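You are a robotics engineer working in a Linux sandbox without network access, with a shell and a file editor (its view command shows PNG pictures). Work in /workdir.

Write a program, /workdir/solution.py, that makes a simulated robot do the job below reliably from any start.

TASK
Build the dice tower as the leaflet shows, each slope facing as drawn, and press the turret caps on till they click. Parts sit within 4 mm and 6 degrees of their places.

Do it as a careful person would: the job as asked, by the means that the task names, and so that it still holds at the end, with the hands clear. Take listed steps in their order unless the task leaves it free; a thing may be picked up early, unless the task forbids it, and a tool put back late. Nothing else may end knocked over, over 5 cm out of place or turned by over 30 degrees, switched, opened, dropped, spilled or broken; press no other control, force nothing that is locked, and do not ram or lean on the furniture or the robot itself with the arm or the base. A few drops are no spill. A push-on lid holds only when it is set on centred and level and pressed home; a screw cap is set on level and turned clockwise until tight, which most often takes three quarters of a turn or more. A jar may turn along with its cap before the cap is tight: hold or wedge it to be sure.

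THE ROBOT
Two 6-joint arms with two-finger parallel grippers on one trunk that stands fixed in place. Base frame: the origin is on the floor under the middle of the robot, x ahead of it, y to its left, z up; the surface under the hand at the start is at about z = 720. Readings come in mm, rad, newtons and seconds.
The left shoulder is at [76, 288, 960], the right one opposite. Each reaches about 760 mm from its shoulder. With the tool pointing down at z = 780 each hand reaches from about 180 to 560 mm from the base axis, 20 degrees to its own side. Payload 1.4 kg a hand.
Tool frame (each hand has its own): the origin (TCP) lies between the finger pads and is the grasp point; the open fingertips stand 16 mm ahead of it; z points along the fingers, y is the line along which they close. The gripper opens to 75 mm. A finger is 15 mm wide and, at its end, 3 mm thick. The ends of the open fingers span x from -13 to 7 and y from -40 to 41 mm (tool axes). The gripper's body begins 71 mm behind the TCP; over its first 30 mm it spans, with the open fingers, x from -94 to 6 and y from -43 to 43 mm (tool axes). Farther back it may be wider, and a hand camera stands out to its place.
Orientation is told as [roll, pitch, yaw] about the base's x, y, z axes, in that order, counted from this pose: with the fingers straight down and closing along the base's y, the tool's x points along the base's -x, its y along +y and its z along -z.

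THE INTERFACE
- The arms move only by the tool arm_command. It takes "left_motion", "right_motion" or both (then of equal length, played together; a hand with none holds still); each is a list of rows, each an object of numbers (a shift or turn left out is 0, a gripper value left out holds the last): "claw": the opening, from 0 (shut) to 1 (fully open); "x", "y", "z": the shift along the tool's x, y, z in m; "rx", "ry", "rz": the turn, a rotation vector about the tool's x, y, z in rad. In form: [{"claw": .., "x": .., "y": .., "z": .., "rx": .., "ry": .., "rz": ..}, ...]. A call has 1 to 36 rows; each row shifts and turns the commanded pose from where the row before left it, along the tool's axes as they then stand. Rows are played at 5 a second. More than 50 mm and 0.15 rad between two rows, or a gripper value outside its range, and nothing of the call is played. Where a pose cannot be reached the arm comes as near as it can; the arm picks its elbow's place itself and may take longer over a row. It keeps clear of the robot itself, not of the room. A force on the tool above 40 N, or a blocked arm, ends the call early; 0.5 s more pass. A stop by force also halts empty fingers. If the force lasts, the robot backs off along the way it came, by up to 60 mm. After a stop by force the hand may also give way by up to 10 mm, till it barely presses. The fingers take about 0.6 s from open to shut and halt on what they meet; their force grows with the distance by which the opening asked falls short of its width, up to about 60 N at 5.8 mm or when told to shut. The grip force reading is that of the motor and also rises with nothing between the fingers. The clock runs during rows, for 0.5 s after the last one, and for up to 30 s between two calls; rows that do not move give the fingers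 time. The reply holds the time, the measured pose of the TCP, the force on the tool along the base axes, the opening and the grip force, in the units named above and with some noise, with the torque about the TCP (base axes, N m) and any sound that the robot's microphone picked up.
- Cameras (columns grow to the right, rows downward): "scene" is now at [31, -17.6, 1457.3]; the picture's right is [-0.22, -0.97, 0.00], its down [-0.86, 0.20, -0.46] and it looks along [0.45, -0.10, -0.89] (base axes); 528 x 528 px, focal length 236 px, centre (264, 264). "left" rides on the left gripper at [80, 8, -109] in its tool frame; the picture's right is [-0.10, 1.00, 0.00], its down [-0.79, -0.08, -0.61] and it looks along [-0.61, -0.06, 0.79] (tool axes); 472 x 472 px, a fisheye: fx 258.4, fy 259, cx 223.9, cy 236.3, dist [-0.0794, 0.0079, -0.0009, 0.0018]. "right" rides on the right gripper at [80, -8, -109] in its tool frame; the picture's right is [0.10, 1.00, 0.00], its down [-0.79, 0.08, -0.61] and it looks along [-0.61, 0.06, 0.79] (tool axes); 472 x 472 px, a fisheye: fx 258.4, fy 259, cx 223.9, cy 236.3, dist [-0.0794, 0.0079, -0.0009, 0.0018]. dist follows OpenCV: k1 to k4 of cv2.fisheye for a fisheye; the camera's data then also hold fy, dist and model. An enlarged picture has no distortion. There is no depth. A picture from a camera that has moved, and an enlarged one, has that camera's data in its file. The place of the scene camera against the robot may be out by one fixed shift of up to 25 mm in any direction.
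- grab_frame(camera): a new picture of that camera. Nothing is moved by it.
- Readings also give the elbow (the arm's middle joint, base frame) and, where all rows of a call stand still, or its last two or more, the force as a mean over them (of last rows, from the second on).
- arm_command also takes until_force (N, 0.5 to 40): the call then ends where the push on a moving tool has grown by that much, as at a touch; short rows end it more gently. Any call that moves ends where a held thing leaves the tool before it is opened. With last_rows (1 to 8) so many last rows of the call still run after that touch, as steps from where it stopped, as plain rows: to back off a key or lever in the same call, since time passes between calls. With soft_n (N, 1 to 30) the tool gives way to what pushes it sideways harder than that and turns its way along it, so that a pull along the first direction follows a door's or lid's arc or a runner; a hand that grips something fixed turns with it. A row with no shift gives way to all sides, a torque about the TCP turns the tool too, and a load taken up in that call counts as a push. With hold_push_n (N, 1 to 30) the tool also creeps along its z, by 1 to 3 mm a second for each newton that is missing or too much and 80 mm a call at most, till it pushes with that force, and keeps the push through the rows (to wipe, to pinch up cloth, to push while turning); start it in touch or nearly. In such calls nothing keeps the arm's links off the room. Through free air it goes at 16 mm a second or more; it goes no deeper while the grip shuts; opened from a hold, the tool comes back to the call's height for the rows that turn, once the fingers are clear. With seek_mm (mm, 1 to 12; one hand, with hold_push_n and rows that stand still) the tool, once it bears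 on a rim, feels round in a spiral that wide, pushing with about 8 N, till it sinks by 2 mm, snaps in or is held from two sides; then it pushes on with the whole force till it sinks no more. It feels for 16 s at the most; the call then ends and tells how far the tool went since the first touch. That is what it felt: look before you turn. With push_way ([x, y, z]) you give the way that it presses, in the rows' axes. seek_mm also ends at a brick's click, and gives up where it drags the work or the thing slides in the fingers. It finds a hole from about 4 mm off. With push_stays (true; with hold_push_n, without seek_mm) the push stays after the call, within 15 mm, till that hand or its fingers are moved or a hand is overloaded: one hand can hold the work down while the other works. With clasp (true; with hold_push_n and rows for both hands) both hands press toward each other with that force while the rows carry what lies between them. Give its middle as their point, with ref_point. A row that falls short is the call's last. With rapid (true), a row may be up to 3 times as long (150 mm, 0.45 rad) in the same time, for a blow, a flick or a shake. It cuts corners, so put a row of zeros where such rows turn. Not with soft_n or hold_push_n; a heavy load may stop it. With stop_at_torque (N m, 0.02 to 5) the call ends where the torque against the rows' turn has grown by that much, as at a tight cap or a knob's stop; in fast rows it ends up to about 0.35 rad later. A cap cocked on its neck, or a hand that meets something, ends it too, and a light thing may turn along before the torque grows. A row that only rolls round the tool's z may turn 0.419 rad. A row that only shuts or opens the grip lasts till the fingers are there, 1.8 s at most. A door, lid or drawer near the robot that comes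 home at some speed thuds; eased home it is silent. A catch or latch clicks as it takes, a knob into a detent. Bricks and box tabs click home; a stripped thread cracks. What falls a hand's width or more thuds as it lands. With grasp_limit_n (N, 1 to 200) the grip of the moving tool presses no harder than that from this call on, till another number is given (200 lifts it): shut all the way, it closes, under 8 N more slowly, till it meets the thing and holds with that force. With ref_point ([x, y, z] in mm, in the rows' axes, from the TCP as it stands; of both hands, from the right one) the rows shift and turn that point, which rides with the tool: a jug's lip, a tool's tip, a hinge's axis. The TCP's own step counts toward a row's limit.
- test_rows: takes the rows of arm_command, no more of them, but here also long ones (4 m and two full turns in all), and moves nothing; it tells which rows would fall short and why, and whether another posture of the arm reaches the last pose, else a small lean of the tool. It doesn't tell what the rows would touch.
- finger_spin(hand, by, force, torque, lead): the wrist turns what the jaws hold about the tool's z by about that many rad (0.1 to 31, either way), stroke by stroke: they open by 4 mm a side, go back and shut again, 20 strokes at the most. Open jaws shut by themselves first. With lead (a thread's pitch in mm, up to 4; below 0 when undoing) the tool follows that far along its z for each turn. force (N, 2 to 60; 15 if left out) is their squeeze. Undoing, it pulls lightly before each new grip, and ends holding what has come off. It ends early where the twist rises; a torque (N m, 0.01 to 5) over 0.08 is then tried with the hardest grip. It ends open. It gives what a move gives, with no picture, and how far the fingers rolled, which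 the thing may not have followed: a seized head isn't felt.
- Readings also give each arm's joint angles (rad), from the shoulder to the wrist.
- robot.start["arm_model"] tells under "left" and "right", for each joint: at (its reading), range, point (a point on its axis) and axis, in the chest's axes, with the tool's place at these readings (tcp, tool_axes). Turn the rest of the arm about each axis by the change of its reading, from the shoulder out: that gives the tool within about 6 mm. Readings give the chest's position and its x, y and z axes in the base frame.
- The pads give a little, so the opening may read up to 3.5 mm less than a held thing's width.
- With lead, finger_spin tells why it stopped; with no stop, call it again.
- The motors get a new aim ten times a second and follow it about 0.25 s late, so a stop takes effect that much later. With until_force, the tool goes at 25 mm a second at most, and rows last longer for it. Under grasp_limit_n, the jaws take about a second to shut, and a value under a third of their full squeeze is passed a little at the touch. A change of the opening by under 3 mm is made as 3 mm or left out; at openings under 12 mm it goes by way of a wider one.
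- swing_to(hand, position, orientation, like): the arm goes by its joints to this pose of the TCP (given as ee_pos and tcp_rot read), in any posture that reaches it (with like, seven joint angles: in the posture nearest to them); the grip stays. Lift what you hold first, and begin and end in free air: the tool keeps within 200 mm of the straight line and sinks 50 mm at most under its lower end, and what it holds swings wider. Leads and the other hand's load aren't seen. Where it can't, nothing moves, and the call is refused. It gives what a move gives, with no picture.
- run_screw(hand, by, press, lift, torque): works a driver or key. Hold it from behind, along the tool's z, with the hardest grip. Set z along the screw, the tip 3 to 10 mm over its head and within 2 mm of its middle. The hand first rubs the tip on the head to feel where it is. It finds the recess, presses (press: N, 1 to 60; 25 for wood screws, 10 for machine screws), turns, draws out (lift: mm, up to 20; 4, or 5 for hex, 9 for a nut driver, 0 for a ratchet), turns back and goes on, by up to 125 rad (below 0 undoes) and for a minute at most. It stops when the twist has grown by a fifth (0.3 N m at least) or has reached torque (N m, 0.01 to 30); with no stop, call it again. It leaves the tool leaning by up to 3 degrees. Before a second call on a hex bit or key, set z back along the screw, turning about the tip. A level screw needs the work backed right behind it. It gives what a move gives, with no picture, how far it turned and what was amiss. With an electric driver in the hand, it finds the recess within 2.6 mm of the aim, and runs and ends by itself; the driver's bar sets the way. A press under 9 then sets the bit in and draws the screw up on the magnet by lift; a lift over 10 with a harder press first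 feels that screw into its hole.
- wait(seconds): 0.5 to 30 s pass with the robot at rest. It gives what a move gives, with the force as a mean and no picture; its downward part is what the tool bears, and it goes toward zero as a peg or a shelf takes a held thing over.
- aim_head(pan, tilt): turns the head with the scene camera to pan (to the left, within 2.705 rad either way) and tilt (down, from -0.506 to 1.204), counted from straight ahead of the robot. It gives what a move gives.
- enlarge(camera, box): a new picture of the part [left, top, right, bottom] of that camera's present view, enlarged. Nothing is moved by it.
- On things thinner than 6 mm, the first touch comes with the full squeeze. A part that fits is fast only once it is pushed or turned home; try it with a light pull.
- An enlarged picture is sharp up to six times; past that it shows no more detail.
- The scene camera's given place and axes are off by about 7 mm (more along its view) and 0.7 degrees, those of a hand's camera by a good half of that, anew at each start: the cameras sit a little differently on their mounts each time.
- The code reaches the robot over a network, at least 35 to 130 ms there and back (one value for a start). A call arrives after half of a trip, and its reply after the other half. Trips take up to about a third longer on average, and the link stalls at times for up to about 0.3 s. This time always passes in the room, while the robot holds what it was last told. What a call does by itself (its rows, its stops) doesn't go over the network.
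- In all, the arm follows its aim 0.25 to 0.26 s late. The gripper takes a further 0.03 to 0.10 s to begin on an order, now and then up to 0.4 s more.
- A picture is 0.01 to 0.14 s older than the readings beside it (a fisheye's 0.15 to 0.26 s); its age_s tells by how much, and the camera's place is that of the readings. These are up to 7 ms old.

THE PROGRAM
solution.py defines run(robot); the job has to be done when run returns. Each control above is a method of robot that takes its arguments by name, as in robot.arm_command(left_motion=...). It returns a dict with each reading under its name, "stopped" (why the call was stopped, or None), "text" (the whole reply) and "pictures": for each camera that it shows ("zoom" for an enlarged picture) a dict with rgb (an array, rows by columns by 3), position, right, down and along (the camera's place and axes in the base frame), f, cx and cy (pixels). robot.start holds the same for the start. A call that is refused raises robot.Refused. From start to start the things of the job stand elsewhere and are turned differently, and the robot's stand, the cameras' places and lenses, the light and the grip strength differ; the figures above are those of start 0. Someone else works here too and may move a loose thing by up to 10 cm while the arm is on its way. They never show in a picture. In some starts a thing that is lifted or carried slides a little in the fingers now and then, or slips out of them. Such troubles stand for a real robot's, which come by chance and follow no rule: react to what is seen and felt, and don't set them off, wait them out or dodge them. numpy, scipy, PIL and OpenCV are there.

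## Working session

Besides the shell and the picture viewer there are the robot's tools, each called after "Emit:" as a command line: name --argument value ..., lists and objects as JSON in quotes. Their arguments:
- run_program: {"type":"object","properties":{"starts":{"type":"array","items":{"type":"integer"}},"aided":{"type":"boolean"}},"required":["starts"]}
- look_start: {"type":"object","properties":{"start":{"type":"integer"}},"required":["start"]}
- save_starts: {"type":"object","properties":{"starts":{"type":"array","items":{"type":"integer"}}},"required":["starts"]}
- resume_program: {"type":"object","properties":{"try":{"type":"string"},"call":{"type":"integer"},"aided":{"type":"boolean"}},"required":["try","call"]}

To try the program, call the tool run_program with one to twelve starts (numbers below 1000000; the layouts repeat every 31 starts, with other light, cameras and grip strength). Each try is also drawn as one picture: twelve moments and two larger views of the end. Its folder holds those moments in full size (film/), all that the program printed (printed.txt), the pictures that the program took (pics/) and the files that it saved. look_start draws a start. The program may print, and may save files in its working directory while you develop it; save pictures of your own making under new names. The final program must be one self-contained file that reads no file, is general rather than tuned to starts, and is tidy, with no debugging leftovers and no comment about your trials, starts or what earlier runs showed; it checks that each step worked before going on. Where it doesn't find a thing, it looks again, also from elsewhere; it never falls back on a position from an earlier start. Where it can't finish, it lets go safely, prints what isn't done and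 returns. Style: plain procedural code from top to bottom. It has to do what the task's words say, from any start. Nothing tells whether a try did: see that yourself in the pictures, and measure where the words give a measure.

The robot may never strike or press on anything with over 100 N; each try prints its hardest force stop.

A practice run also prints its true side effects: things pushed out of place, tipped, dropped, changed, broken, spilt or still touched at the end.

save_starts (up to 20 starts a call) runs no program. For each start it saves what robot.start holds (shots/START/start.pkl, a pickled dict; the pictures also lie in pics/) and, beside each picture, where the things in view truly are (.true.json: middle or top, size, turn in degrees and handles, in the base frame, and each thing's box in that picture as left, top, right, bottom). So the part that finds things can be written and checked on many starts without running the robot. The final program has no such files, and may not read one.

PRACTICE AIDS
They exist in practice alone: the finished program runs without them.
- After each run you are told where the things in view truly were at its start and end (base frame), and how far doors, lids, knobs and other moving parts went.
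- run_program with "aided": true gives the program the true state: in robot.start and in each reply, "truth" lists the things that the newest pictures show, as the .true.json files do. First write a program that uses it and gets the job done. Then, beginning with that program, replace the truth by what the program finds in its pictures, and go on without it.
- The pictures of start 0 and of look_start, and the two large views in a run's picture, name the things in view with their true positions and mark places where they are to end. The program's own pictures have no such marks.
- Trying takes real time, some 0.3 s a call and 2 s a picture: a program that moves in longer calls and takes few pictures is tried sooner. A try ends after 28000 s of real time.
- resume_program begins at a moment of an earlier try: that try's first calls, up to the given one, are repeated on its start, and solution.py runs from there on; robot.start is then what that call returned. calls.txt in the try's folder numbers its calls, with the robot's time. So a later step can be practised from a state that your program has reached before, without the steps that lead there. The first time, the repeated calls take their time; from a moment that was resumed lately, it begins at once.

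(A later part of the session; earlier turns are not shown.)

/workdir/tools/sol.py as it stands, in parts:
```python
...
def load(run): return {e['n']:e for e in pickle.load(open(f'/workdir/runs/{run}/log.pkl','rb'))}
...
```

Emit:
run_program --starts '[0,2,3,4,5,8,10,11,12,15,17,18]' --aided true

```text
start 0: the program ran to its end; ended at 2124 s after 1048 calls; force stops 0; side effects: none; picture: runs/021_start0/film.png
truly, at the start (base frame, mm): dice tower base middle [489.0, -139.0, 792.0], turned -96.0 degrees; dice ramp middle [275.0, 116.0, 750.0], turned -111.0 degrees; dice chute middle [539.0, 379.0, 742.0], turned 117.0 degrees; dice chute middle [289.0, -110.0, 742.0], turned 1.0 degrees; corner post middle [296.0, -352.0, 813.0], turned -85.0 degrees; corner post middle [300.0, -407.0, 813.0], turned -85.0 degrees; corner post middle [304.0, -462.0, 813.0], turned -85.0 degrees; corner post middle [309.0, -517.0, 813.0], turned -85.0 degrees; wall panel middle [475.0, -338.0, 794.0], turned 5.0 degrees; wall panel middle [484.0, -448.0, 794.0], turned 5.0 degrees; gate panel middle [488.0, -502.0, 794.0], turned 5.0 degrees; window panel middle [479.0, -393.0, 794.0], turned 5.0 degrees; tower crown middle [561.0, 169.0, 739.0], turned 80.0 degrees; end fence middle [364.0, -387.0, 745.0], turned -85.0 degrees; turret cap middle [375.0, -83.0, 731.0], turned 178.0 degrees; turret cap middle [426.0, 151.0, 739.0], turned 17.0 degrees
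truly, at the end (base frame, mm): dice tower base middle [427.0, -84.0, 792.0], turned -13.0 degrees; dice ramp middle [367.0, -70.0, 765.0], turned -13.0 degrees; dice chute middle [367.0, -71.0, 853.0], turned -13.0 degrees; dice chute middle [367.0, -71.0, 809.0], turned 166.0 degrees; corner post middle [421.0, -37.0, 813.0], turned 76.0 degrees; corner post middle [334.0, -16.0, 813.0], turned -13.0 degrees; corner post middle [401.0, -124.0, 813.0], turned -103.0 degrees; corner post middle [313.0, -104.0, 813.0], turned 77.0 degrees; wall panel middle [378.0, -27.0, 809.0], turned -13.0 degrees; wall panel middle [324.0, -59.0, 809.0], turned 76.0 degrees; gate panel middle [410.0, -81.0, 809.0], turned 77.0 degrees; window panel middle [357.0, -114.0, 809.0], turned -14.0 degrees; tower crown middle [368.0, -71.0, 891.0], turned 77.0 degrees; end fence middle [537.0, -111.0, 745.0], turned 77.0 degrees; turret cap middle [334.0, -16.0, 904.0], turned -131.0 degrees; turret cap middle [421.0, -37.0, 904.0], turned 103.0 degrees
Trying again: no free way for the left arm.
The tower is built.
calls 1048 sim 2124.1 real 4144 cpu 333

start 2: the program ran to its end; ended at 1872 s after 983 calls; force stops 1, the hardest at 40 N; side effects: none; picture: runs/021_start2/film.png
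truly, at the start (base frame, mm): dice tower base middle [570.0, -188.0, 792.0], turned -91.0 degrees; dice ramp middle [373.0, -188.0, 742.0], turned -155.0 degrees; dice chute middle [710.0, 233.0, 742.0], turned -23.0 degrees; dice chute middle [351.0, 109.0, 750.0], turned -91.0 degrees; corner post middle [347.0, -408.0, 813.0], turned -87.0 degrees; corner post middle [350.0, -463.0, 813.0], turned -87.0 degrees; corner post middle [352.0, -518.0, 813.0], turned -87.0 degrees; corner post middle [355.0, -573.0, 813.0], turned -87.0 degrees; wall panel middle [527.0, -400.0, 794.0], turned 3.0 degrees; wall panel middle [532.0, -509.0, 794.0], turned 3.0 degrees; gate panel middle [535.0, -564.0, 794.0], turned 3.0 degrees; window panel middle [530.0, -455.0, 794.0], turned 3.0 degrees; tower crown middle [489.0, 51.0, 741.0], turned -91.0 degrees; end fence middle [414.0, -445.0, 745.0], turned -87.0 degrees; turret cap middle [275.0, 36.0, 735.0], turned -168.0 degrees; turret cap middle [457.0, 149.0, 743.0], turned -91.0 degrees
truly, at the end (base frame, mm): dice tower base middle [446.0, -127.0, 792.0], turned -14.0 degrees; dice ramp middle [386.0, -113.0, 765.0], turned -15.0 degrees; dice chute middle [386.0, -112.0, 853.0], turned -12.0 degrees; dice chute middle [386.0, -113.0, 809.0], turned 165.0 degrees; corner post middle [441.0, -79.0, 813.0], turned -14.0 degrees; corner post middle [353.0, -58.0, 813.0], turned -15.0 degrees; corner post middle [419.0, -167.0, 813.0], turned -103.0 degrees; corner post middle [331.0, -145.0, 813.0], turned 75.0 degrees; wall panel middle [398.0, -78.0, 809.0], turned -18.0 degrees; wall panel middle [532.0, -510.0, 794.0], turned 3.0 degrees; gate panel middle [535.0, -564.0, 794.0], turned 3.0 degrees; window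 panel middle [530.0, -455.0, 794.0], turned 3.0 degrees; tower crown middle [489.0, 51.0, 741.0], turned -91.0 degrees; end fence middle [414.0, -445.0, 745.0], turned -87.0 degrees; turret cap middle [275.0, 36.0, 735.0], turned -168.0 degrees; turret cap middle [457.0, 149.0, 743.0], turned -91.0 degrees
Trying again: the ramp is not where it was.
Trying again: the right arm did not get there (stopped in row 5 (right hand): the force on the tool passed its limit at 40 N (the readings are from after the stop); the commanded pose is now the measured one).
Trying again: the left arm did not get there (stopped in row 8 (left hand): the held thing left the tool; the commanded pose is now the measured one).
Trying again: the wall does not go into its place.
Trying again: the wall does not sit right.
Trying again: no way to take the wall.
Trying again: no way to take the wall.
Trying again: no way to take the wall.
Trying again: no way to take the wall.
Trying again: no way to take the wall.
Trying again: no way to take the wall.
Stopped: no way to take the wall.
Not built in: wall, wall, window, gate, crown, cap, cap, cap, cap, fence.
calls 983 sim 1872.1 real 4259 cpu 489

start 3: the program ran to its end; ended at 2254 s after 1168 calls; force stops 0; side effects: none; picture: runs/021_start3/film.png
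truly, at the start (base frame, mm): dice tower base middle [431.0, -51.0, 792.0], turned 171.0 degrees; dice ramp middle [489.0, 98.0, 742.0], turned 140.0 degrees; dice chute middle [418.0, 221.0, 750.0], turned 60.0 degrees; dice chute middle [250.0, 351.0, 750.0], turned -113.0 degrees; corner post middle [250.0, -245.0, 814.0], turned -96.0 degrees; corner post middle [243.0, -310.0, 813.0], turned -96.0 degrees; corner post middle [238.0, -364.0, 813.0], turned -96.0 degrees; corner post middle [233.0, -419.0, 813.0], turned -96.0 degrees; wall panel middle [428.0, -272.0, 794.0], turned -6.0 degrees; wall panel middle [417.0, -382.0, 794.0], turned -6.0 degrees; gate panel middle [412.0, -437.0, 794.0], turned -6.0 degrees; window panel middle [423.0, -327.0, 794.0], turned -6.0 degrees; tower crown middle [511.0, 455.0, 738.0], turned 30.0 degrees; end fence middle [310.0, -301.0, 745.0], turned -96.0 degrees; turret cap middle [360.0, 73.0, 731.0], turned 127.0 degrees; turret cap middle [375.0, 337.0, 743.0], turned -90.0 degrees
truly, at the end (base frame, mm): dice tower base middle [416.0, -77.0, 792.0], turned -12.0 degrees; dice ramp middle [356.0, -64.0, 765.0], turned -12.0 degrees; dice chute middle [355.0, -64.0, 809.0], turned 168.0 degrees; dice chute middle [355.0, -65.0, 853.0], turned -14.0 degrees; corner post middle [409.0, -30.0, 813.0], turned -102.0 degrees; corner post middle [321.0, -10.0, 813.0], turned -12.0 degrees; corner post middle [390.0, -118.0, 813.0], turned -103.0 degrees; corner post middle [302.0, -98.0, 813.0], turned 78.0 degrees; wall panel middle [365.0, -20.0, 809.0], turned -12.0 degrees; wall panel middle [311.0, -54.0, 809.0], turned 77.0 degrees; gate panel middle [399.0, -74.0, 809.0], turned 77.0 degrees; window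 panel middle [346.0, -108.0, 809.0], turned -13.0 degrees; tower crown middle [356.0, -64.0, 891.0], turned -12.0 degrees; end fence middle [526.0, -102.0, 745.0], turned -102.0 degrees; turret cap middle [390.0, -118.0, 904.0], turned -57.0 degrees; turret cap middle [321.0, -10.0, 904.0], turned -136.0 degrees
Trying again: the right arm did not get there (out of reach).
Trying again: the right arm did not get there (out of reach).
The tower is built.
calls 1168 sim 2254.1 real 4530 cpu 332

start 4: the program ran to its end; ended at 2115 s after 1110 calls; force stops 0; side effects: none; picture: runs/021_start4/film.png
truly, at the start (base frame, mm): dice tower base middle [434.0, -51.0, 792.0], turned -158.0 degrees; dice ramp middle [248.0, 14.0, 742.0], turned 90.0 degrees; dice chute middle [236.0, 390.0, 750.0], turned 147.0 degrees; dice chute middle [536.0, 117.0, 742.0], turned -56.0 degrees; corner post middle [254.0, -259.0, 813.0], turned -93.0 degrees; corner post middle [251.0, -314.0, 813.0], turned -93.0 degrees; corner post middle [248.0, -369.0, 813.0], turned -93.0 degrees; corner post middle [245.0, -424.0, 813.0], turned -93.0 degrees; wall panel middle [434.0, -270.0, 794.0], turned -3.0 degrees; wall panel middle [427.0, -379.0, 794.0], turned -3.0 degrees; gate panel middle [424.0, -434.0, 794.0], turned -3.0 degrees; window panel middle [431.0, -325.0, 794.0], turned -3.0 degrees; tower crown middle [288.0, 184.0, 741.0], turned -83.0 degrees; end fence middle [317.0, -303.0, 745.0], turned -93.0 degrees; turret cap middle [434.0, 109.0, 731.0], turned 99.0 degrees; turret cap middle [364.0, 324.0, 743.0], turned -93.0 degrees
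truly, at the end (base frame, mm): dice tower base middle [437.0, -115.0, 792.0], turned -15.0 degrees; dice ramp middle [377.0, -100.0, 765.0], turned -15.0 degrees; dice chute middle [377.0, -99.0, 809.0], turned 164.0 degrees; dice chute middle [377.0, -100.0, 853.0], turned -14.0 degrees; corner post middle [432.0, -67.0, 813.0], turned -105.0 degrees; corner post middle [345.0, -45.0, 813.0], turned -15.0 degrees; corner post middle [409.0, -154.0, 813.0], turned -104.0 degrees; corner post middle [322.0, -132.0, 813.0], turned 76.0 degrees; wall panel middle [389.0, -56.0, 809.0], turned -15.0 degrees; wall panel middle [334.0, -88.0, 809.0], turned 75.0 degrees; gate panel middle [421.0, -111.0, 809.0], turned 75.0 degrees; window panel middle [366.0, -143.0, 809.0], turned -15.0 degrees; tower crown middle [378.0, -99.0, 891.0], turned -105.0 degrees; end fence middle [546.0, -144.0, 745.0], turned -105.0 degrees; turret cap middle [432.0, -67.0, 904.0], turned 88.0 degrees; turret cap middle [409.0, -154.0, 904.0], turned -50.0 degrees
Trying again: the cap is not where it was.
The tower is built.
calls 1110 sim 2115.2 real 4077 cpu 334

start 5: the program ran to its end; ended at 2570 s after 1360 calls; force stops 0; side effects: none; picture: runs/021_start5/film.png
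truly, at the start (base frame, mm): dice tower base middle [589.0, -4.0, 792.0], turned 72.0 degrees; dice ramp middle [362.0, 478.0, 742.0], turned -176.0 degrees; dice chute middle [360.0, 305.0, 750.0], turned 169.0 degrees; dice chute middle [392.0, 69.0, 742.0], turned -22.0 degrees; corner post middle [343.0, -240.0, 813.0], turned -91.0 degrees; corner post middle [342.0, -295.0, 813.0], turned -91.0 degrees; corner post middle [341.0, -350.0, 813.0], turned -91.0 degrees; corner post middle [339.0, -405.0, 813.0], turned -91.0 degrees; wall panel middle [523.0, -244.0, 794.0], turned -1.0 degrees; wall panel middle [521.0, -354.0, 794.0], turned -1.0 degrees; gate panel middle [519.0, -409.0, 794.0], turned -1.0 degrees; window panel middle [522.0, -299.0, 794.0], turned -1.0 degrees; tower crown middle [553.0, 291.0, 741.0], turned 82.0 degrees; end fence middle [407.0, -281.0, 745.0], turned -91.0 degrees; turret cap middle [742.0, 326.0, 731.0], turned 0.0 degrees; turret cap middle [430.0, 350.0, 739.0], turned -30.0 degrees
truly, at the end (base frame, mm): dice tower base middle [424.0, -82.0, 792.0], turned -13.0 degrees; dice ramp middle [363.0, -68.0, 765.0], turned -14.0 degrees; dice chute middle [363.0, -69.0, 853.0], turned -12.0 degrees; dice chute middle [364.0, -69.0, 809.0], turned 167.0 degrees; corner post middle [417.0, -35.0, 813.0], turned -13.0 degrees; corner post middle [329.0, -15.0, 813.0], turned -13.0 degrees; corner post middle [397.0, -122.0, 813.0], turned 168.0 degrees; corner post middle [310.0, -103.0, 813.0], turned 77.0 degrees; wall panel middle [373.0, -25.0, 809.0], turned -13.0 degrees; wall panel middle [320.0, -58.0, 809.0], turned 77.0 degrees; gate panel middle [407.0, -79.0, 809.0], turned 77.0 degrees; window panel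 middle [353.0, -113.0, 809.0], turned -13.0 degrees; tower crown middle [364.0, -69.0, 891.0], turned -13.0 degrees; end fence middle [533.0, -107.0, 745.0], turned -103.0 degrees; turret cap middle [397.0, -122.0, 904.0], turned 31.0 degrees; turret cap middle [329.0, -15.0, 904.0], turned -91.0 degrees
Trying again: the left arm did not get there (stopped in row 7 (left hand): the held thing left the tool; the commanded pose is now the measured one).
Trying again: the cap is not where it was.
Trying again: the left arm did not get there (stopped in row 5 (left hand): the held thing left the tool; the commanded pose is now the measured one).
The tower is built.
calls 1360 sim 2569.5 real 5377 cpu 345

start 8: the program ran to its end; ended at 1144 s after 582 calls; force stops 0; side effects: none; picture: runs/021_start8/film.png
truly, at the start (base frame, mm): dice tower base middle [566.0, -147.0, 792.0], turned -89.0 degrees; dice ramp middle [375.0, -163.0, 742.0], turned -20.0 degrees; dice chute middle [444.0, 433.0, 742.0], turned -159.0 degrees; dice chute middle [349.0, 145.0, 750.0], turned -75.0 degrees; corner post middle [351.0, -342.0, 813.0], turned -91.0 degrees; corner post middle [351.0, -397.0, 813.0], turned -91.0 degrees; corner post middle [350.0, -452.0, 813.0], turned -91.0 degrees; corner post middle [349.0, -507.0, 813.0], turned -91.0 degrees; wall panel middle [531.0, -345.0, 794.0], turned -1.0 degrees; wall panel middle [530.0, -454.0, 794.0], turned -1.0 degrees; gate panel middle [529.0, -509.0, 794.0], turned -1.0 degrees; window panel middle [531.0, -400.0, 794.0], turned -1.0 degrees; tower crown middle [636.0, 64.0, 738.0], turned -179.0 degrees; end fence middle [416.0, -383.0, 745.0], turned -91.0 degrees; turret cap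 middle [337.0, -7.0, 731.0], turned -164.0 degrees; turret cap middle [505.0, 188.0, 739.0], turned 13.0 degrees
truly, at the end (base frame, mm): dice tower base middle [438.0, -163.0, 792.0], turned -12.0 degrees; dice ramp middle [377.0, -149.0, 765.0], turned -13.0 degrees; dice chute middle [377.0, -150.0, 853.0], turned -11.0 degrees; dice chute middle [377.0, -150.0, 809.0], turned 168.0 degrees; corner post middle [431.0, -116.0, 813.0], turned -12.0 degrees; corner post middle [343.0, -96.0, 813.0], turned -13.0 degrees; corner post middle [412.0, -203.0, 813.0], turned -12.0 degrees; corner post middle [324.0, -184.0, 813.0], turned -12.0 degrees; wall panel middle [388.0, -106.0, 809.0], turned -13.0 degrees; wall panel middle [333.0, -139.0, 809.0], turned 77.0 degrees; gate panel middle [529.0, -510.0, 794.0], turned -1.0 degrees; window panel middle [520.0, -262.0, 748.0], turned -19.0 degrees; tower crown middle [636.0, 64.0, 738.0], turned -179.0 degrees; end fence middle [416.0, -383.0, 745.0], turned -91.0 degrees; turret cap middle [337.0, -7.0, 731.0], turned -164.0 degrees; turret cap middle [506.0, 185.0, 739.0], turned -76.0 degrees
Trying again: the right arm did not get there (stopped in row 13 (right hand): the held thing left the tool; the commanded pose is now the measured one).
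Trying again: the window is not where it seemed to be.
Trying again: no way to take the window.
Trying again: no way to take the window.
Trying again: no way to take the window.
Trying again: no way to take the window.
Trying again: no way to take the window.
Trying again: no way to take the window.
Stopped: no way to take the window.
Not built in: window, gate, crown, cap, cap, cap, cap, fence.
calls 582 sim 1094.4 real 2314 cpu 266

start 10: the program ran to its end; ended at 765 s after 288 calls; force stops 0; side effects: none; picture: runs/021_start10/film.png
truly, at the start (base frame, mm): dice tower base middle [583.0, -122.0, 792.0], turned -84.0 degrees; dice ramp middle [373.0, 223.0, 750.0], turned 110.0 degrees; dice chute middle [416.0, 346.0, 747.0], turned -128.0 degrees; dice chute middle [623.0, 217.0, 747.0], turned 80.0 degrees; corner post middle [367.0, -344.0, 813.0], turned -101.0 degrees; corner post middle [357.0, -398.0, 813.0], turned -101.0 degrees; corner post middle [346.0, -452.0, 813.0], turned -101.0 degrees; corner post middle [336.0, -506.0, 813.0], turned -101.0 degrees; wall panel middle [544.0, -378.0, 794.0], turned -11.0 degrees; wall panel middle [523.0, -486.0, 794.0], turned -11.0 degrees; gate panel middle [513.0, -540.0, 794.0], turned -11.0 degrees; window panel middle [533.0, -432.0, 794.0], turned -11.0 degrees; tower crown middle [391.0, -40.0, 733.0], turned 19.0 degrees; end fence middle [423.0, -396.0, 745.0], turned -101.0 degrees; turret cap middle [507.0, 23.0, 728.0], turned -175.0 degrees; turret cap middle [442.0, 139.0, 739.0], turned 84.0 degrees
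truly, at the end (base frame, mm): dice tower base middle [436.0, -85.0, 792.0], turned -13.0 degrees; dice ramp middle [376.0, -71.0, 765.0], turned -13.0 degrees; dice chute middle [416.0, 346.0, 747.0], turned -128.0 degrees; dice chute middle [528.0, 407.0, 742.0], turned 148.0 degrees; corner post middle [367.0, -344.0, 813.0], turned -101.0 degrees; corner post middle [357.0, -398.0, 813.0], turned -101.0 degrees; corner post middle [346.0, -452.0, 813.0], turned -101.0 degrees; corner post middle [336.0, -506.0, 813.0], turned -101.0 degrees; wall panel middle [544.0, -378.0, 794.0], turned -11.0 degrees; wall panel middle [523.0, -486.0, 794.0], turned -11.0 degrees; gate panel middle [513.0, -540.0, 794.0], turned -11.0 degrees; window panel middle [533.0, -432.0, 794.0], turned -11.0 degrees; tower crown middle [505.0, 239.0, 741.0], turned 7.0 degrees; end fence middle [423.0, -396.0, 745.0], turned -101.0 degrees; turret cap middle [507.0, 23.0, 728.0], turned -175.0 degrees; turret cap middle [441.0, 142.0, 739.0], turned 104.0 degrees
Trying again: the crown is not where it was.
Stopped: no progress.
Not built in: chute, chute, post, post, post, post, wall, wall, window, gate, crown, cap, cap, cap, cap, fence.
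calls 288 sim 765.1 real 1352 cpu 210

start 11: the program ran to its end; ended at 2891 s after 1469 calls; force stops 0; side effects: none; picture: runs/021_start11/film.png
truly, at the start (base frame, mm): dice tower base middle [550.0, -40.0, 792.0], turned -16.0 degrees; dice ramp middle [348.0, 59.0, 742.0], turned 57.0 degrees; dice chute middle [340.0, 443.0, 747.0], turned 70.0 degrees; dice chute middle [368.0, 343.0, 750.0], turned -115.0 degrees; corner post middle [363.0, -229.0, 813.0], turned -101.0 degrees; corner post middle [352.0, -283.0, 813.0], turned -101.0 degrees; corner post middle [342.0, -337.0, 813.0], turned -101.0 degrees; corner post middle [331.0, -391.0, 813.0], turned -101.0 degrees; wall panel middle [540.0, -264.0, 794.0], turned -11.0 degrees; wall panel middle [518.0, -372.0, 794.0], turned -11.0 degrees; gate panel middle [508.0, -426.0, 794.0], turned -11.0 degrees; window panel middle [529.0, -318.0, 794.0], turned -11.0 degrees; tower crown middle [491.0, 176.0, 741.0], turned 79.0 degrees; end fence middle [419.0, -281.0, 745.0], turned -101.0 degrees; turret cap middle [636.0, 506.0, 731.0], turned 117.0 degrees; turret cap middle [479.0, 321.0, 739.0], turned 136.0 degrees
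truly, at the end (base frame, mm): dice tower base middle [472.0, -119.0, 792.0], turned -12.0 degrees; dice ramp middle [411.0, -106.0, 765.0], turned -12.0 degrees; dice chute middle [411.0, -106.0, 853.0], turned -12.0 degrees; dice chute middle [411.0, -105.0, 809.0], turned 167.0 degrees; corner post middle [465.0, -71.0, 813.0], turned -11.0 degrees; corner post middle [377.0, -52.0, 813.0], turned -12.0 degrees; corner post middle [358.0, -140.0, 813.0], turned 78.0 degrees; wall panel middle [420.0, -62.0, 809.0], turned -13.0 degrees; wall panel middle [367.0, -96.0, 809.0], turned 78.0 degrees; gate panel middle [455.0, -116.0, 809.0], turned 78.0 degrees; window panel middle [402.0, -150.0, 809.0], turned -12.0 degrees; tower crown middle [411.0, -105.0, 891.0], turned 78.0 degrees; end fence middle [581.0, -142.0, 745.0], turned -102.0 degrees; turret cap middle [445.0, -159.0, 904.0], turned 177.0 degrees; turret cap middle [377.0, -52.0, 904.0], turned -115.0 degrees; turret cap middle [358.0, -140.0, 904.0], turned 107.0 degrees
Trying again: the gate does not sit right.
Trying again: the fingers have missed the cap.
Trying again: the fingers have missed the cap.
Trying again: the cap is not where it seemed to be.
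Trying again: the cap is not where it was.
Trying again: the fingers have missed the cap.
Trying again: the fingers have missed the cap.
Trying again: the fingers have missed the cap.
Trying again: the cap is not where it was.
The tower is built.
calls 1469 sim 2890.9 real 5711 cpu 523

start 12: the program ran to its end; ended at 3222 s after 1569 calls; force stops 0; side effects: none; picture: runs/021_start12/film.png
truly, at the start (base frame, mm): dice tower base middle [482.0, 22.0, 792.0], turned -86.0 degrees; dice ramp middle [504.0, 401.0, 749.0], turned 112.0 degrees; dice chute middle [294.0, 312.0, 750.0], turned -108.0 degrees; dice chute middle [254.0, 93.0, 742.0], turned 26.0 degrees; corner post middle [253.0, -251.0, 813.0], turned -93.0 degrees; corner post middle [250.0, -306.0, 813.0], turned -93.0 degrees; corner post middle [248.0, -361.0, 813.0], turned -95.0 degrees; corner post middle [244.0, -416.0, 813.0], turned -93.0 degrees; wall panel middle [433.0, -261.0, 794.0], turned -3.0 degrees; wall panel middle [427.0, -371.0, 794.0], turned -3.0 degrees; gate panel middle [424.0, -426.0, 794.0], turned -3.0 degrees; window panel middle [430.0, -316.0, 794.0], turned -3.0 degrees; tower crown middle [292.0, -50.0, 733.0], turned -59.0 degrees; end fence middle [316.0, -295.0, 745.0], turned -93.0 degrees; turret cap middle [274.0, 497.0, 731.0], turned 162.0 degrees; turret cap middle [383.0, 302.0, 739.0], turned 77.0 degrees
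truly, at the end (base frame, mm): dice tower base middle [426.0, -89.0, 792.0], turned -13.0 degrees; dice ramp middle [365.0, -74.0, 765.0], turned -13.0 degrees; dice chute middle [366.0, -75.0, 853.0], turned -13.0 degrees; dice chute middle [365.0, -75.0, 809.0], turned 167.0 degrees; corner post middle [420.0, -41.0, 813.0], turned -104.0 degrees; corner post middle [332.0, -20.0, 813.0], turned -13.0 degrees; corner post middle [398.0, -128.0, 813.0], turned -103.0 degrees; corner post middle [311.0, -108.0, 813.0], turned 76.0 degrees; wall panel middle [376.0, -30.0, 809.0], turned -13.0 degrees; wall panel middle [322.0, -63.0, 809.0], turned 76.0 degrees; gate panel middle [409.0, -84.0, 809.0], turned 76.0 degrees; window panel middle [354.0, -118.0, 809.0], turned -14.0 degrees; tower crown middle [365.0, -74.0, 891.0], turned 167.0 degrees; end fence middle [316.0, -295.0, 745.0], turned -93.0 degrees; turret cap middle [398.0, -128.0, 904.0], turned -177.0 degrees; turret cap middle [534.0, -419.0, 728.0], turned 53.0 degrees
Trying again: the left arm did not get there (stopped in row 9 (left hand): the held thing left the tool; the commanded pose is now the measured one).
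Trying again: the cap is not where it was.
Trying again: the cap is not where it was.
Trying again: the cap is not where it was.
Trying again: the cap is not where it was.
Trying again: the cap is not where it was.
Trying again: the cap is not where it was.
Trying again: the cap is not where it was.
Trying again: the cap is not where it was.
Trying again: the cap is not where it was.
Trying again: the cap is not where it was.
Trying again: the cap is not where it was.
Trying again: the cap is not where it seemed to be.
Trying again: the cap is not where it was.
Trying again: the cap is not where it was.
Trying again: the cap is not where it was.
Trying again: the cap is not where it was.
Trying again: the cap is not where it was.
Trying again: the cap is not where it was.
Trying again: the cap is not where it was.
Trying again: the cap does not stand as it was set down.
Stopped: the cap is not where it seemed to be.
Not built in: cap, fence.
calls 1569 sim 3221.7 real 5541 cpu 432

start 15: the program ran to its end; ended at 2524 s after 1325 calls; force stops 0; side effects: none; picture: runs/021_start15/film.png
truly, at the start (base frame, mm): dice tower base middle [625.0, -60.0, 792.0], turned -123.0 degrees; dice ramp middle [442.0, -126.0, 742.0], turned -90.0 degrees; dice chute middle [427.0, 398.0, 747.0], turned 98.0 degrees; dice chute middle [361.0, 124.0, 747.0], turned -175.0 degrees; corner post middle [393.0, -296.0, 813.0], turned -89.0 degrees; corner post middle [395.0, -351.0, 813.0], turned -89.0 degrees; corner post middle [396.0, -406.0, 813.0], turned -89.0 degrees; corner post middle [397.0, -461.0, 813.0], turned -89.0 degrees; wall panel middle [573.0, -291.0, 794.0], turned 1.0 degrees; wall panel middle [576.0, -401.0, 794.0], turned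 1.0 degrees; gate panel middle [577.0, -456.0, 794.0], turned 1.0 degrees; window panel middle [574.0, -346.0, 794.0], turned 1.0 degrees; tower crown middle [559.0, 170.0, 741.0], turned 22.0 degrees; end fence middle [459.0, -334.0, 745.0], turned -89.0 degrees; turret cap middle [408.0, 499.0, 731.0], turned 81.0 degrees; turret cap middle [515.0, 277.0, 739.0], turned -42.0 degrees
truly, at the end (base frame, mm): dice tower base middle [474.0, -121.0, 792.0], turned -13.0 degrees; dice ramp middle [414.0, -107.0, 765.0], turned -14.0 degrees; dice chute middle [414.0, -108.0, 853.0], turned -14.0 degrees; dice chute middle [414.0, -107.0, 809.0], turned 167.0 degrees; corner post middle [468.0, -73.0, 813.0], turned -13.0 degrees; corner post middle [380.0, -53.0, 813.0], turned -12.0 degrees; corner post middle [448.0, -161.0, 813.0], turned -102.0 degrees; corner post middle [360.0, -142.0, 813.0], turned -13.0 degrees; wall panel middle [424.0, -63.0, 809.0], turned -13.0 degrees; wall panel middle [370.0, -98.0, 809.0], turned 77.0 degrees; gate panel middle [458.0, -118.0, 809.0], turned 78.0 degrees; window panel middle [404.0, -152.0, 809.0], turned -13.0 degrees; tower crown middle [414.0, -108.0, 891.0], turned -13.0 degrees; end fence middle [584.0, -146.0, 745.0], turned -103.0 degrees; turret cap middle [448.0, -161.0, 904.0], turned -111.0 degrees; turret cap middle [380.0, -53.0, 904.0], turned -67.0 degrees
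Trying again: the fingers have missed the cap.
Trying again: the fingers have missed the cap.
Trying again: the fingers have missed the cap.
The tower is built.
calls 1325 sim 2524.1 real 4573 cpu 372

start 17: the program ran to its end; ended at 1957 s after 1089 calls; force stops 0; side effects: none; picture: runs/021_start17/film.png
truly, at the start (base frame, mm): dice tower base middle [624.0, -120.0, 792.0], turned -123.0 degrees; dice ramp middle [373.0, -197.0, 742.0], turned 5.0 degrees; dice chute middle [460.0, 280.0, 750.0], turned 23.0 degrees; dice chute middle [539.0, 388.0, 742.0], turned -18.0 degrees; corner post middle [396.0, -343.0, 813.0], turned -88.0 degrees; corner post middle [398.0, -398.0, 813.0], turned -88.0 degrees; corner post middle [400.0, -453.0, 813.0], turned -88.0 degrees; corner post middle [402.0, -508.0, 813.0], turned -88.0 degrees; wall panel middle [576.0, -336.0, 794.0], turned 2.0 degrees; wall panel middle [580.0, -446.0, 794.0], turned 2.0 degrees; gate panel middle [582.0, -501.0, 794.0], turned 2.0 degrees; window panel middle [578.0, -391.0, 794.0], turned 2.0 degrees; tower crown middle [614.0, 121.0, 741.0], turned 83.0 degrees; end fence middle [463.0, -381.0, 745.0], turned -88.0 degrees; turret cap middle [746.0, 429.0, 731.0], turned -31.0 degrees; turret cap middle [525.0, 237.0, 743.0], turned -90.0 degrees
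truly, at the end (base frame, mm): dice tower base middle [483.0, -69.0, 792.0], turned -19.0 degrees; dice ramp middle [425.0, -48.0, 765.0], turned -19.0 degrees; dice chute middle [425.0, -48.0, 809.0], turned 159.0 degrees; dice chute middle [425.0, -48.0, 853.0], turned -19.0 degrees; corner post middle [482.0, -21.0, 813.0], turned -20.0 degrees; corner post middle [397.0, 9.0, 813.0], turned -20.0 degrees; corner post middle [452.0, -106.0, 813.0], turned -109.0 degrees; corner post middle [367.0, -75.0, 813.0], turned -19.0 degrees; wall panel middle [439.0, -6.0, 809.0], turned -20.0 degrees; wall panel middle [382.0, -33.0, 809.0], turned 70.0 degrees; gate panel middle [466.0, -64.0, 809.0], turned 70.0 degrees; window panel middle [409.0, -90.0, 809.0], turned -20.0 degrees; tower crown middle [424.0, -48.0, 891.0], turned 70.0 degrees; end fence middle [463.0, -381.0, 745.0], turned -88.0 degrees; turret cap middle [746.0, 429.0, 731.0], turned -31.0 degrees; turret cap middle [482.0, -21.0, 904.0], turned -30.0 degrees
  r = _umath_linalg.det(a, signature=signature)
Trying again: SVD did not converge.
Trying again: SVD did not converge.
Trying again: SVD did not converge.
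Trying again: SVD did not converge.
Trying again: SVD did not converge.
Trying again: SVD did not converge.
Trying again: SVD did not converge.
Trying again: SVD did not converge.
Stopped: SVD did not converge.
s_rotvec()]
                           ~~~~~~~~~~~~~~~~~~~~^^^^^^^^^^^
  File "scipy/spatial/transform/_rotation.pyx", line 1159, in scipy.spatial.transform._rotation.Rotation.from_matrix
    u, s, vh = gufunc(a, signature=signature)
               ~~~~~~^^^^^^^^^^^^^^^^^^^^^^^^
    raise LinAlgError("SVD did not converge")
numpy.linalg.LinAlgError: SVD did not converge

calls 1089 sim 1956.9 real 3781 cpu 292

start 18: the program ran to its end; ended at 2503 s after 1242 calls; force stops 0; side effects: none; picture: runs/021_start18/film.png
truly, at the start (base frame, mm): dice tower base middle [498.0, -143.0, 792.0], turned 144.0 degrees; dice ramp middle [571.0, 413.0, 742.0], turned -167.0 degrees; dice chute middle [351.0, 193.0, 750.0], turned 116.0 degrees; dice chute middle [317.0, 45.0, 747.0], turned 137.0 degrees; corner post middle [324.0, -338.0, 813.0], turned -98.0 degrees; corner post middle [316.0, -393.0, 813.0], turned -98.0 degrees; corner post middle [308.0, -447.0, 813.0], turned -98.0 degrees; corner post middle [301.0, -501.0, 813.0], turned -98.0 degrees; wall panel middle [502.0, -364.0, 794.0], turned -8.0 degrees; wall panel middle [487.0, -473.0, 794.0], turned -8.0 degrees; gate panel middle [479.0, -527.0, 794.0], turned -8.0 degrees; window panel middle [494.0, -418.0, 794.0], turned -8.0 degrees; tower crown middle [534.0, 114.0, 741.0], turned 175.0 degrees; end fence middle [383.0, -387.0, 745.0], turned -98.0 degrees; turret cap middle [228.0, 39.0, 731.0], turned -165.0 degrees; turret cap middle [448.0, 256.0, 739.0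], turned 125.0 degrees
truly, at the end (base frame, mm): dice tower base middle [400.0, -130.0, 792.0], turned -13.0 degrees; dice ramp middle [339.0, -115.0, 765.0], turned -13.0 degrees; dice chute middle [340.0, -116.0, 853.0], turned -13.0 degrees; dice chute middle [340.0, -116.0, 809.0], turned 166.0 degrees; corner post middle [306.0, -62.0, 813.0], turned -13.0 degrees; corner post middle [373.0, -170.0, 813.0], turned -103.0 degrees; corner post middle [285.0, -150.0, 813.0], turned -13.0 degrees; wall panel middle [350.0, -73.0, 809.0], turned -13.0 degrees; wall panel middle [296.0, -105.0, 809.0], turned 77.0 degrees; gate panel middle [383.0, -127.0, 809.0], turned 77.0 degrees; tower crown middle [339.0, -117.0, 891.0], turned 167.0 degrees; end fence middle [383.0, -387.0, 745.0], turned -98.0 degrees; turret cap middle [393.0, -83.0, 904.0], turned 78.0 degrees; turret cap middle [373.0, -170.0, 904.0], turned -162.0 degrees; turret cap middle [306.0, -62.0, 904.0], turned -101.0 degrees; turret cap middle [649.0, -99.0, 728.0], turned 155.0 degrees
Trying again: the cap is not where it was.
Trying again: the cap is not where it seemed to be.
Trying again: the left arm did not get there (stopped in row 7 (left hand): the held thing left the tool; the commanded pose is now the measured one).
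Trying again: the left arm did not get there (stopped in row 17 (left hand): the held thing left the tool; the commanded pose is now the measured one).
Trying again: the left arm did not get there (stopped in row 7 (left hand): the held thing left the tool; the commanded pose is now the measured one).
Trying again: no way to take the cap.
Trying again: no way to take the cap.
Trying again: no way to take the cap.
Trying again: no way to take the cap.
Trying again: no way to take the cap.
Stopped: no way to take the cap.
Not built in: cap, fence.
calls 1242 sim 2481.6 real 4596 cpu 427
```

View /workdir/runs/021_start4/film.png

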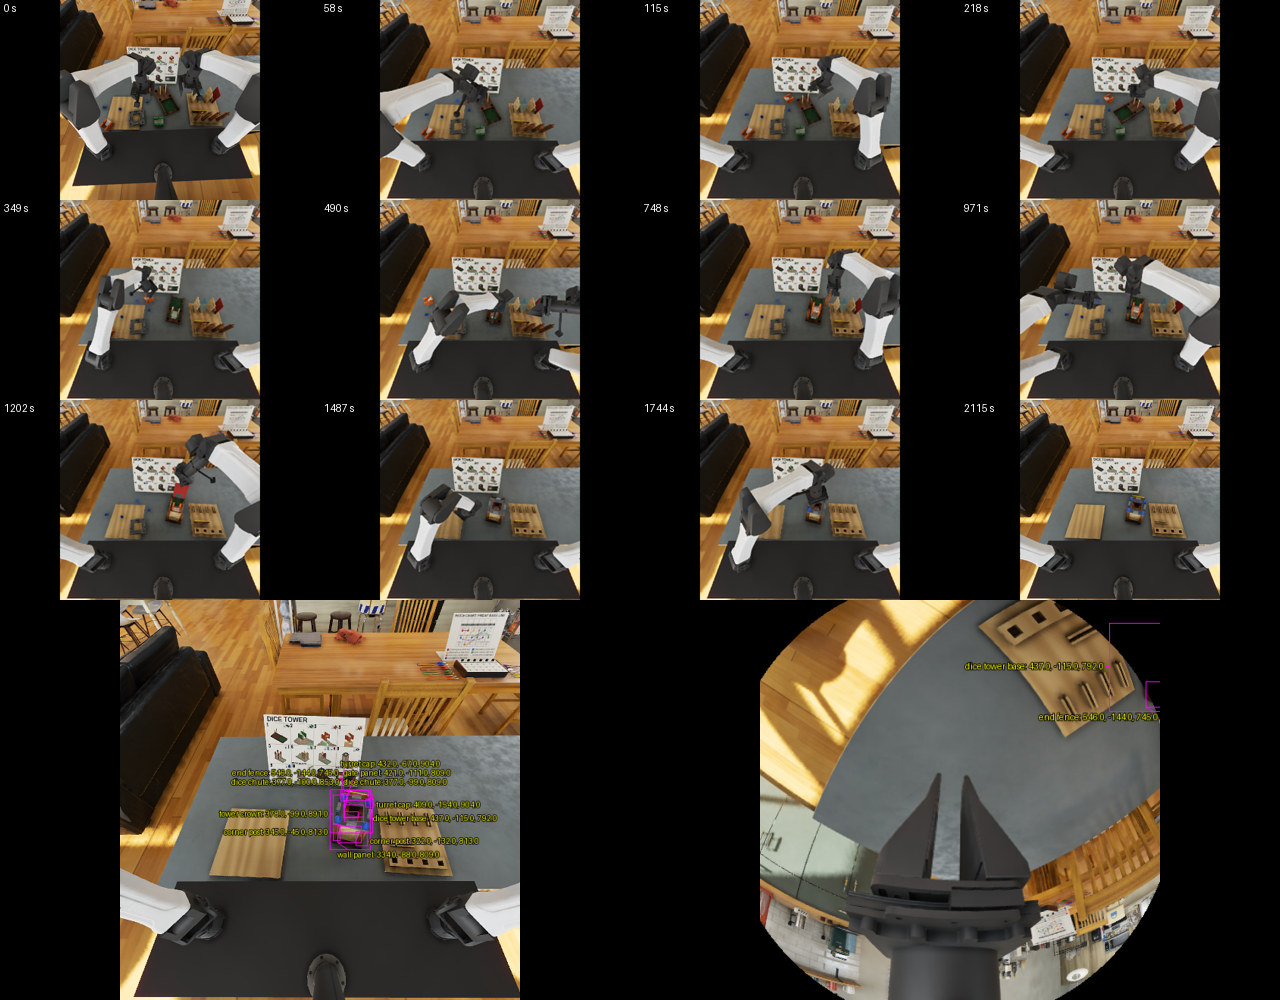

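```bash
cd /workdir; tail -32 runs/021_start17/trace.txt | head -0; grep -n "RAISE" runs/021_start17/trace.txt | head -2 | cut -c1-200; grep -A14 -m1 "RAISE" runs/021_start17/trace.txt | grep -E "File|RAISE" | cut -c1-160; tools/show 021_start17 1078 1089 170 | head -14; echo; tools/show 021_start10 270 288 200 | tail -8
```

```text
729:1056 1884.1    RAISE line_up LinAlgError('SVD did not converge') Traceback (most recent call last):
763:1073 1926.4   RAISE look_closely LinAlgError('SVD did not converge') Traceback (most recent call last):
1056 1884.1    RAISE line_up LinAlgError('SVD did not converge') Traceback (most recent call last):
  File "solution.py", line 2244, in outer
  File "solution.py", line 1032, in line_up
  File "solution.py", line 1023, in error_from
  File "solution.py", line 84, in to_step
  File "scipy/spatial/transform/_rotation.pyx", line 1159, in scipy.spatial.transform._rotation.Rotation.from_matrix
1081 1930.3 = search_table fence@[457 -383 728 92 0] cap@[539 -139 757 80 90]
1081 1930.3 do_step 15
1081 1930.3 look_closely cap@[539 -139 757 80 90] 
1086 1951.0 RAISE look_closely LinAlgError('SVD did not converge') Traceback (most recent call last):
1086 1951.0 back_off left 
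1086 1951.0 back_off right 
1087 1953.9 = set_fingers 54.8 -> 55.0
1087 1953.9 survey 
1087 1953.9 RAISE survey LinAlgError('SVD did not converge') Traceback (most recent call last):
1087 1953.9 back_off left 
1087 1953.9 back_off right 
1088 1955.3 = set_fingers 63.0 -> 62.8
1088 1955.3 survey 
1088 1955.3 RAISE survey LinAlgError('SVD did not converge') Traceback (most recent call last):

 284 749.6 do_step 1
 284 749.6 = plan_hop left grasp[0 -24 28 66] T[379 369 753 29] place[367 -68 788 167] T[373 -42 824 20] q[0.32 0.46 2.31 0.09 0.42 0.92][-0.80 0.77 1.37 0.81 0.30 0.97]
 284 749.6 take left chute@[404 349 722 -128 9] grasp[0 -24 28 66] T[379 369 753 29] 
 285 753.2 = set_fingers 75.0 -> 75.0
 287 759.1 = look_at_part True q 0.69 [4.7 -0.5 1.6][-21.3 18.4 177.7] tilt 9.2 vs truth [-10.2 5.1 -1.6]
 287 759.1 RAISE take Replan() 
 287 759.1 back_off left 
 288 765.1 back_off right 
```

```bash
cd /workdir && tools/show 021_start17 1030 1056 190 | tail -12; python3 - <<'E'
import pickle,numpy as np
R=pickle.load(open('/workdir/runs/021_start17/readings.pkl','rb'))
for n,name,r,aims in R:
    if 1049<=n<=1058 and name not in('truth','enlarge'): print(n,r['left_ee_pos'],np.round(r['left_joint angles'],2), np.round(aims[0],2))
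E
tools/show 021_start10 195 230 170 | grep -E "look_at_part|RAISE|plan_hop" | head -12
```

```text
1032 1837.0 check_seat right cap@[446 -111 885 -112 2] step14 
1035 1837.0 = look_at_work 90/554 0/0 98/319 99/327 88/518 0/0 100/35 100/13 0/0 72/1853 71/56 91/465 0/0 86/115 68/205 97/255 d [2.3 1.0 3.3][0.5 -0.8 -0.0] in base [45.1 -44.5 168.3 -1.6 0
1035 1837.0 = note_if_seated True 89/257
1035 1837.0 do_step 15
1035 1837.0 = plan_hop left grasp[-0 -7 16 33] T[735 427 740 52] place[561 378 731 -109] T[544 364 740 52] q[0.22 1.47 0.60 0.18 0.27 0.44][0.10 0.80 2.11 -0.68 -0.02 0.21]
1036 1848.2 take left cap@[756 437 731 57 90] grasp[-0 -7 16 33] T[735 427 740 52] 
1037 1849.8 = set_fingers 52.8 -> 52.6
1039 1856.3 = look_at_part True q 0.85 [0.8 -0.8 2.4][0.2 -0.1 0.3] tilt 90.2 vs truth [2.2 -5.9 2.3]
1044 1864.9 = line_up 1.14 in 5
1046 1867.5 = look_at_part True q 0.85 [-1.6 2.7 -1.1][-0.0 0.0 1.6] tilt 90.1 vs truth [0.9 -3.5 1.2]
1056 1884.1 RAISE line_up LinAlgError('SVD did not converge') Traceback (most recent call last):
1056 1884.1 back_off left 
1049 [733.2, 435.6, 742.6] [-0.24  1.48  0.    0.55  0.23  1.31 -0.33] [0.24 1.49 0.57 0.2  0.26 0.33]
1050 [732.7, 436.2, 742.5] [-0.24  1.48  0.    0.55  0.23  1.32 -0.34] [0.24 1.49 0.55 0.23 0.26 0.34]
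1051 [732.2, 435.9, 742.4] [-0.24  1.49  0.    0.54  0.24  1.32 -0.34] [0.24 1.49 0.56 0.22 0.25 0.34]
1052 [734.1, 436.1, 748.4] [-0.24  1.49  0.    0.51  0.27  1.32 -0.34] [0.24 1.49 0.55 0.23 0.25 0.34]
1053 [733.7, 436.4, 740.4] [-0.24  1.51  0.    0.49  0.26  1.32 -0.32] [0.24 1.51 0.52 0.24 0.25 0.33]
1054 [741.0, 437.8, 753.4] [-0.24  1.53  0.    0.42  0.29  1.31 -0.34] [0.24 1.52 0.5  0.25 0.26 0.34]
1055 [733.9, 436.1, 745.1] [-0.24  1.56  0.    0.37  0.36  1.31 -0.35] [0.24 1.53 0.46 0.29 0.26 0.35]
1056 [741.3, 439.3, 751.0] [-0.24  1.6   0.    0.28  0.37  1.32 -0.34] [0.24 1.56 0.4  0.33 0.26 0.34]
1057 [738.8, 438.2, 746.8] [-0.24  1.61  0.    0.27  0.39  1.32 -0.34] [0.24 1.56 0.4  0.33 0.26 0.34]
1058 [738.8, 438.2, 746.8] [-0.24  1.61  0.    0.27  0.39  1.32 -0.34] [0.24 1.56 0.4  0.33 0.26 0.34]
 197 471.1 = look_at_part True q 0.74 [-1.2 5.7 44.5][110.6 140.8 -0.9] tilt 170.4 vs truth [-10.2 5.7 -1.5]
 197 471.1 RAISE take Replan() 
 197 471.1 = plan_hop left grasp[0 -24 28 66] T[427 335 751 20] place[374 372 749 -8] T[377 393 776 60] q[-0.06 1.06 1.28 1.10 -0.20 0.58][-0.09 0.56 2.25 0.26 -1.05 -1.4
 200 482.4 = look_at_part True q 0.88 [1.1 -5.5 -44.8][-110.6 -140.9 1.0] tilt 8.7 vs truth [-14.4 4.7 -2.8]
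 200 482.4 RAISE take Replan() 
 200 482.4 = plan_hop left grasp[0 -24 28 66] T[380 368 754 29] place[367 -68 788 167] T[373 -42 824 20] q[0.32 0.46 2.31 0.09 0.42 0.92][-0.80 0.77 1.37 0.81 0.30 0.97]
 203 492.1 = look_at_part True q 0.71 [4.1 0.6 1.1][21.6 -18.6 -177.7] tilt 9.5 vs truth [-10.6 5.4 -1.8]
 203 492.1 RAISE take Replan() 
 203 492.1 = plan_hop left grasp[0 -24 28 66] T[425 336 762 21] place[367 -68 788 167] T[374 -41 823 30] q[-0.06 1.03 1.29 1.12 -0.20 0.58][-0.58 0.69 1.73 0.53 0.49 -1.9
 206 501.6 = look_at_part True q 0.86 [-4.5 -1.1 -1.1][-21.0 18.5 177.7] tilt 8.5 vs truth [-14.7 4.2 -2.8]
 206 501.6 RAISE take Replan() 
 206 501.6 = plan_hop left grasp[0 -24 28 66] T[379 368 754 28] place[367 -68 788 167] T[373 -42 824 20] q[0.32 0.46 2.30 0.10 0.41 0.92][-0.80 0.77 1.37 0.81 0.30 0.97]
```

```bash
cd /workdir && cat tools/rp.py | head -30; sed -n '/^def identify/,/^def /p;/^def levelled/,/^def /p;/^def settled/,/^def /p;/^def near/,/^def /p' src/3_find.py src/2_vision.py | grep -v '^$'
```

```text
"""rp.py run:n ... : replays the look whose result line in trace.txt has call number n"""
from sol import *
ims=[]
for item in sys.argv[1:]:
    run,n=item.split(':'); s=[s for s in states(run) if s[0]<int(n) and s[2].startswith('look')][-1]; args=restore(run,s); LAST.all=[]
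    try: r=globals()[s[2]](*args)
    except Trouble as e: r=e
    print(item,s[2],r,[[(round(b.agree,2),int(b.count)) for b in f[1]] for f in LAST.all]); ims+=overlays(max(LAST.all,key=lambda f:f[1][-1].agree))
mont(ims,'/workdir/v/a.png',3 if len(ims)!=4 else 2,640)
def near(kind, a, b, mm, degrees):
    """Whether two poses of a part are within so many mm and degrees, counting turns that look the same as none."""
    middle = KINDS[kind].model.middle
    angle = min(length(to_step(inverse(a @ spin) @ b)[3:]) for spin in spins(KINDS[kind].folds))
    if KINDS[kind].folds > 4:
        angle = np.arccos(min(a[:3, 2] @ b[:3, 2], 1))
    return length(moved(a, middle) - moved(b, middle)) < mm and np.degrees(angle) < degrees
def overlap(kind, pose, things):
def identify(views, kind, pose, mm, degrees, screens=(), colour_share=0.6, trust=0.0):
    """Like refine, but also tries the part turned in the ways that look much the same; gives a pose and its quality.
    Another turn has to be better by trust than the given one; with a trust of 1, none is tried.
    """
    fits = [refine(views, kind, pose, mm, degrees, screens)]
    fits += [refine(views, kind, fits[0][0] @ flip, 1.5, 1.5, screens) for flip in KINDS[kind].lookalikes if trust < 1]
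    fits = [(pose, edges * (1 - colour_share + colour_share * colours)) for pose, edges, colours in fits]
    return max(fits, key=lambda item: item[1] + 0.06 * (item[0][2, 2] > 0.9) + trust * (item is fits[0]))
def levelled(kind, pose, most=0.22):
def levelled(kind, pose, most=0.22):
    """The pose turned about the part's middle so that it lies as it would at rest, or None if that takes a wider turn."""
    if KINDS[kind].folds > 4:
        ups = [np.r_[unit(pose[2, :2]) * length(rest[2, :2]), rest[2, 2]] for rest in KINDS[kind].rests]
    else:
        ups = [(rest @ spin)[2, :3] for rest in KINDS[kind].rests for spin in spins(KINDS[kind].folds)]
    up = pose[:3, :3] @ max(ups, key=lambda up: up @ pose[2, :3])
    middle, axis = moved(pose, KINDS[kind].model.middle), np.cross(up, UP)
    righting = from_step(np.r_[0, 0, 0, unit(axis) * np.arcsin(min(length(axis), 1))])
    return shift(*middle) @ righting @ shift(*-middle) @ pose if up[2] > np.cos(most) else None
def settled(kind, pose, mm=10):
def settled(kind, pose, mm=10):
    """The pose at which a part rests on the table or on a board, if one is within so many mm of the given pose."""
    level = levelled(kind, pose, min(mm / KINDS[kind].model.radius, 0.22))
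    if level is None:
        return pose
    if KINDS[kind].folds > 4:
        level = level @ turn(Z, np.arctan2(level[2, 1], level[2, 0]))
    corners = moved(level, KINDS[kind].model.corners)
    drop = corners[:, 2].min() - ground(corners.mean(0))
    return shift(0, 0, -drop) @ level if abs(drop) < mm else pose
def find_parts(view, kind, wanted, rests, unsure=2.0, good=0.55):
def nearest_edge(view, u, normal, reach):
    """How many pixels along its normal each point is from a step in colour, and how strong that is."""
    offsets = np.arange(-2 * reach - 1, 2 * reach + 2) * 0.5
    strip = 0
    for aside in (-1.5, 0, 1.5):
        p = ((u + aside * normal[:, ::-1] * (1, -1))[:, None] + normal[:, None] * offsets[:, None]).astype(np.float32)
        strip = strip + cv2.remap(view.light, p[..., 0], p[..., 1], cv2.INTER_LINEAR, borderMode=cv2.BORDER_REPLICATE)
    step = length((strip[:, 2:] - strip[:, :-2]) / (strip.mean(1, keepdims=True) + 60))
    peak = (step[:, 1:-1] >= step[:, :-2]) & (step[:, 1:-1] > step[:, 2:])
    k = np.argmax(peak * np.sqrt(np.minimum(step[:, 1:-1], 0.25)) * np.exp(-(offsets[2:-2] / reach) ** 2), axis=1)
    row = np.arange(len(u))
    a, b, c = step[row, k], step[row, k + 1], step[row, k + 2]
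    return offsets[k + 2] + 0.25 * np.clip((a - c) / np.minimum(a - 2 * b + c, -1e-6), -1, 1), b * peak[row, k]
def fit(views, bodies, screens=(), reaches=(6, 4, 3, 3, 2, 2)):
```

```bash
cd /workdir && python3 tools/rp.py 021_start10:200 021_start10:203 021_start10:206 2>&1 | cut -c1-400
```

```text
021_start10:200 look_at_part True [[(np.float64(0.39), 356)], [(np.float64(0.69), 344)], [(np.float64(0.92), 288)], [(np.float64(0.72), 307)]]
021_start10:203 look_at_part True [[(np.float64(0.35), 324)], [(np.float64(0.76), 334)], [(np.float64(0.75), 349)], [(np.float64(0.75), 349)]]
021_start10:206 look_at_part True [[(np.float64(0.4), 298)], [(np.float64(0.9), 290)], [(np.float64(0.68), 344)], [(np.float64(0.71), 342)]]
```

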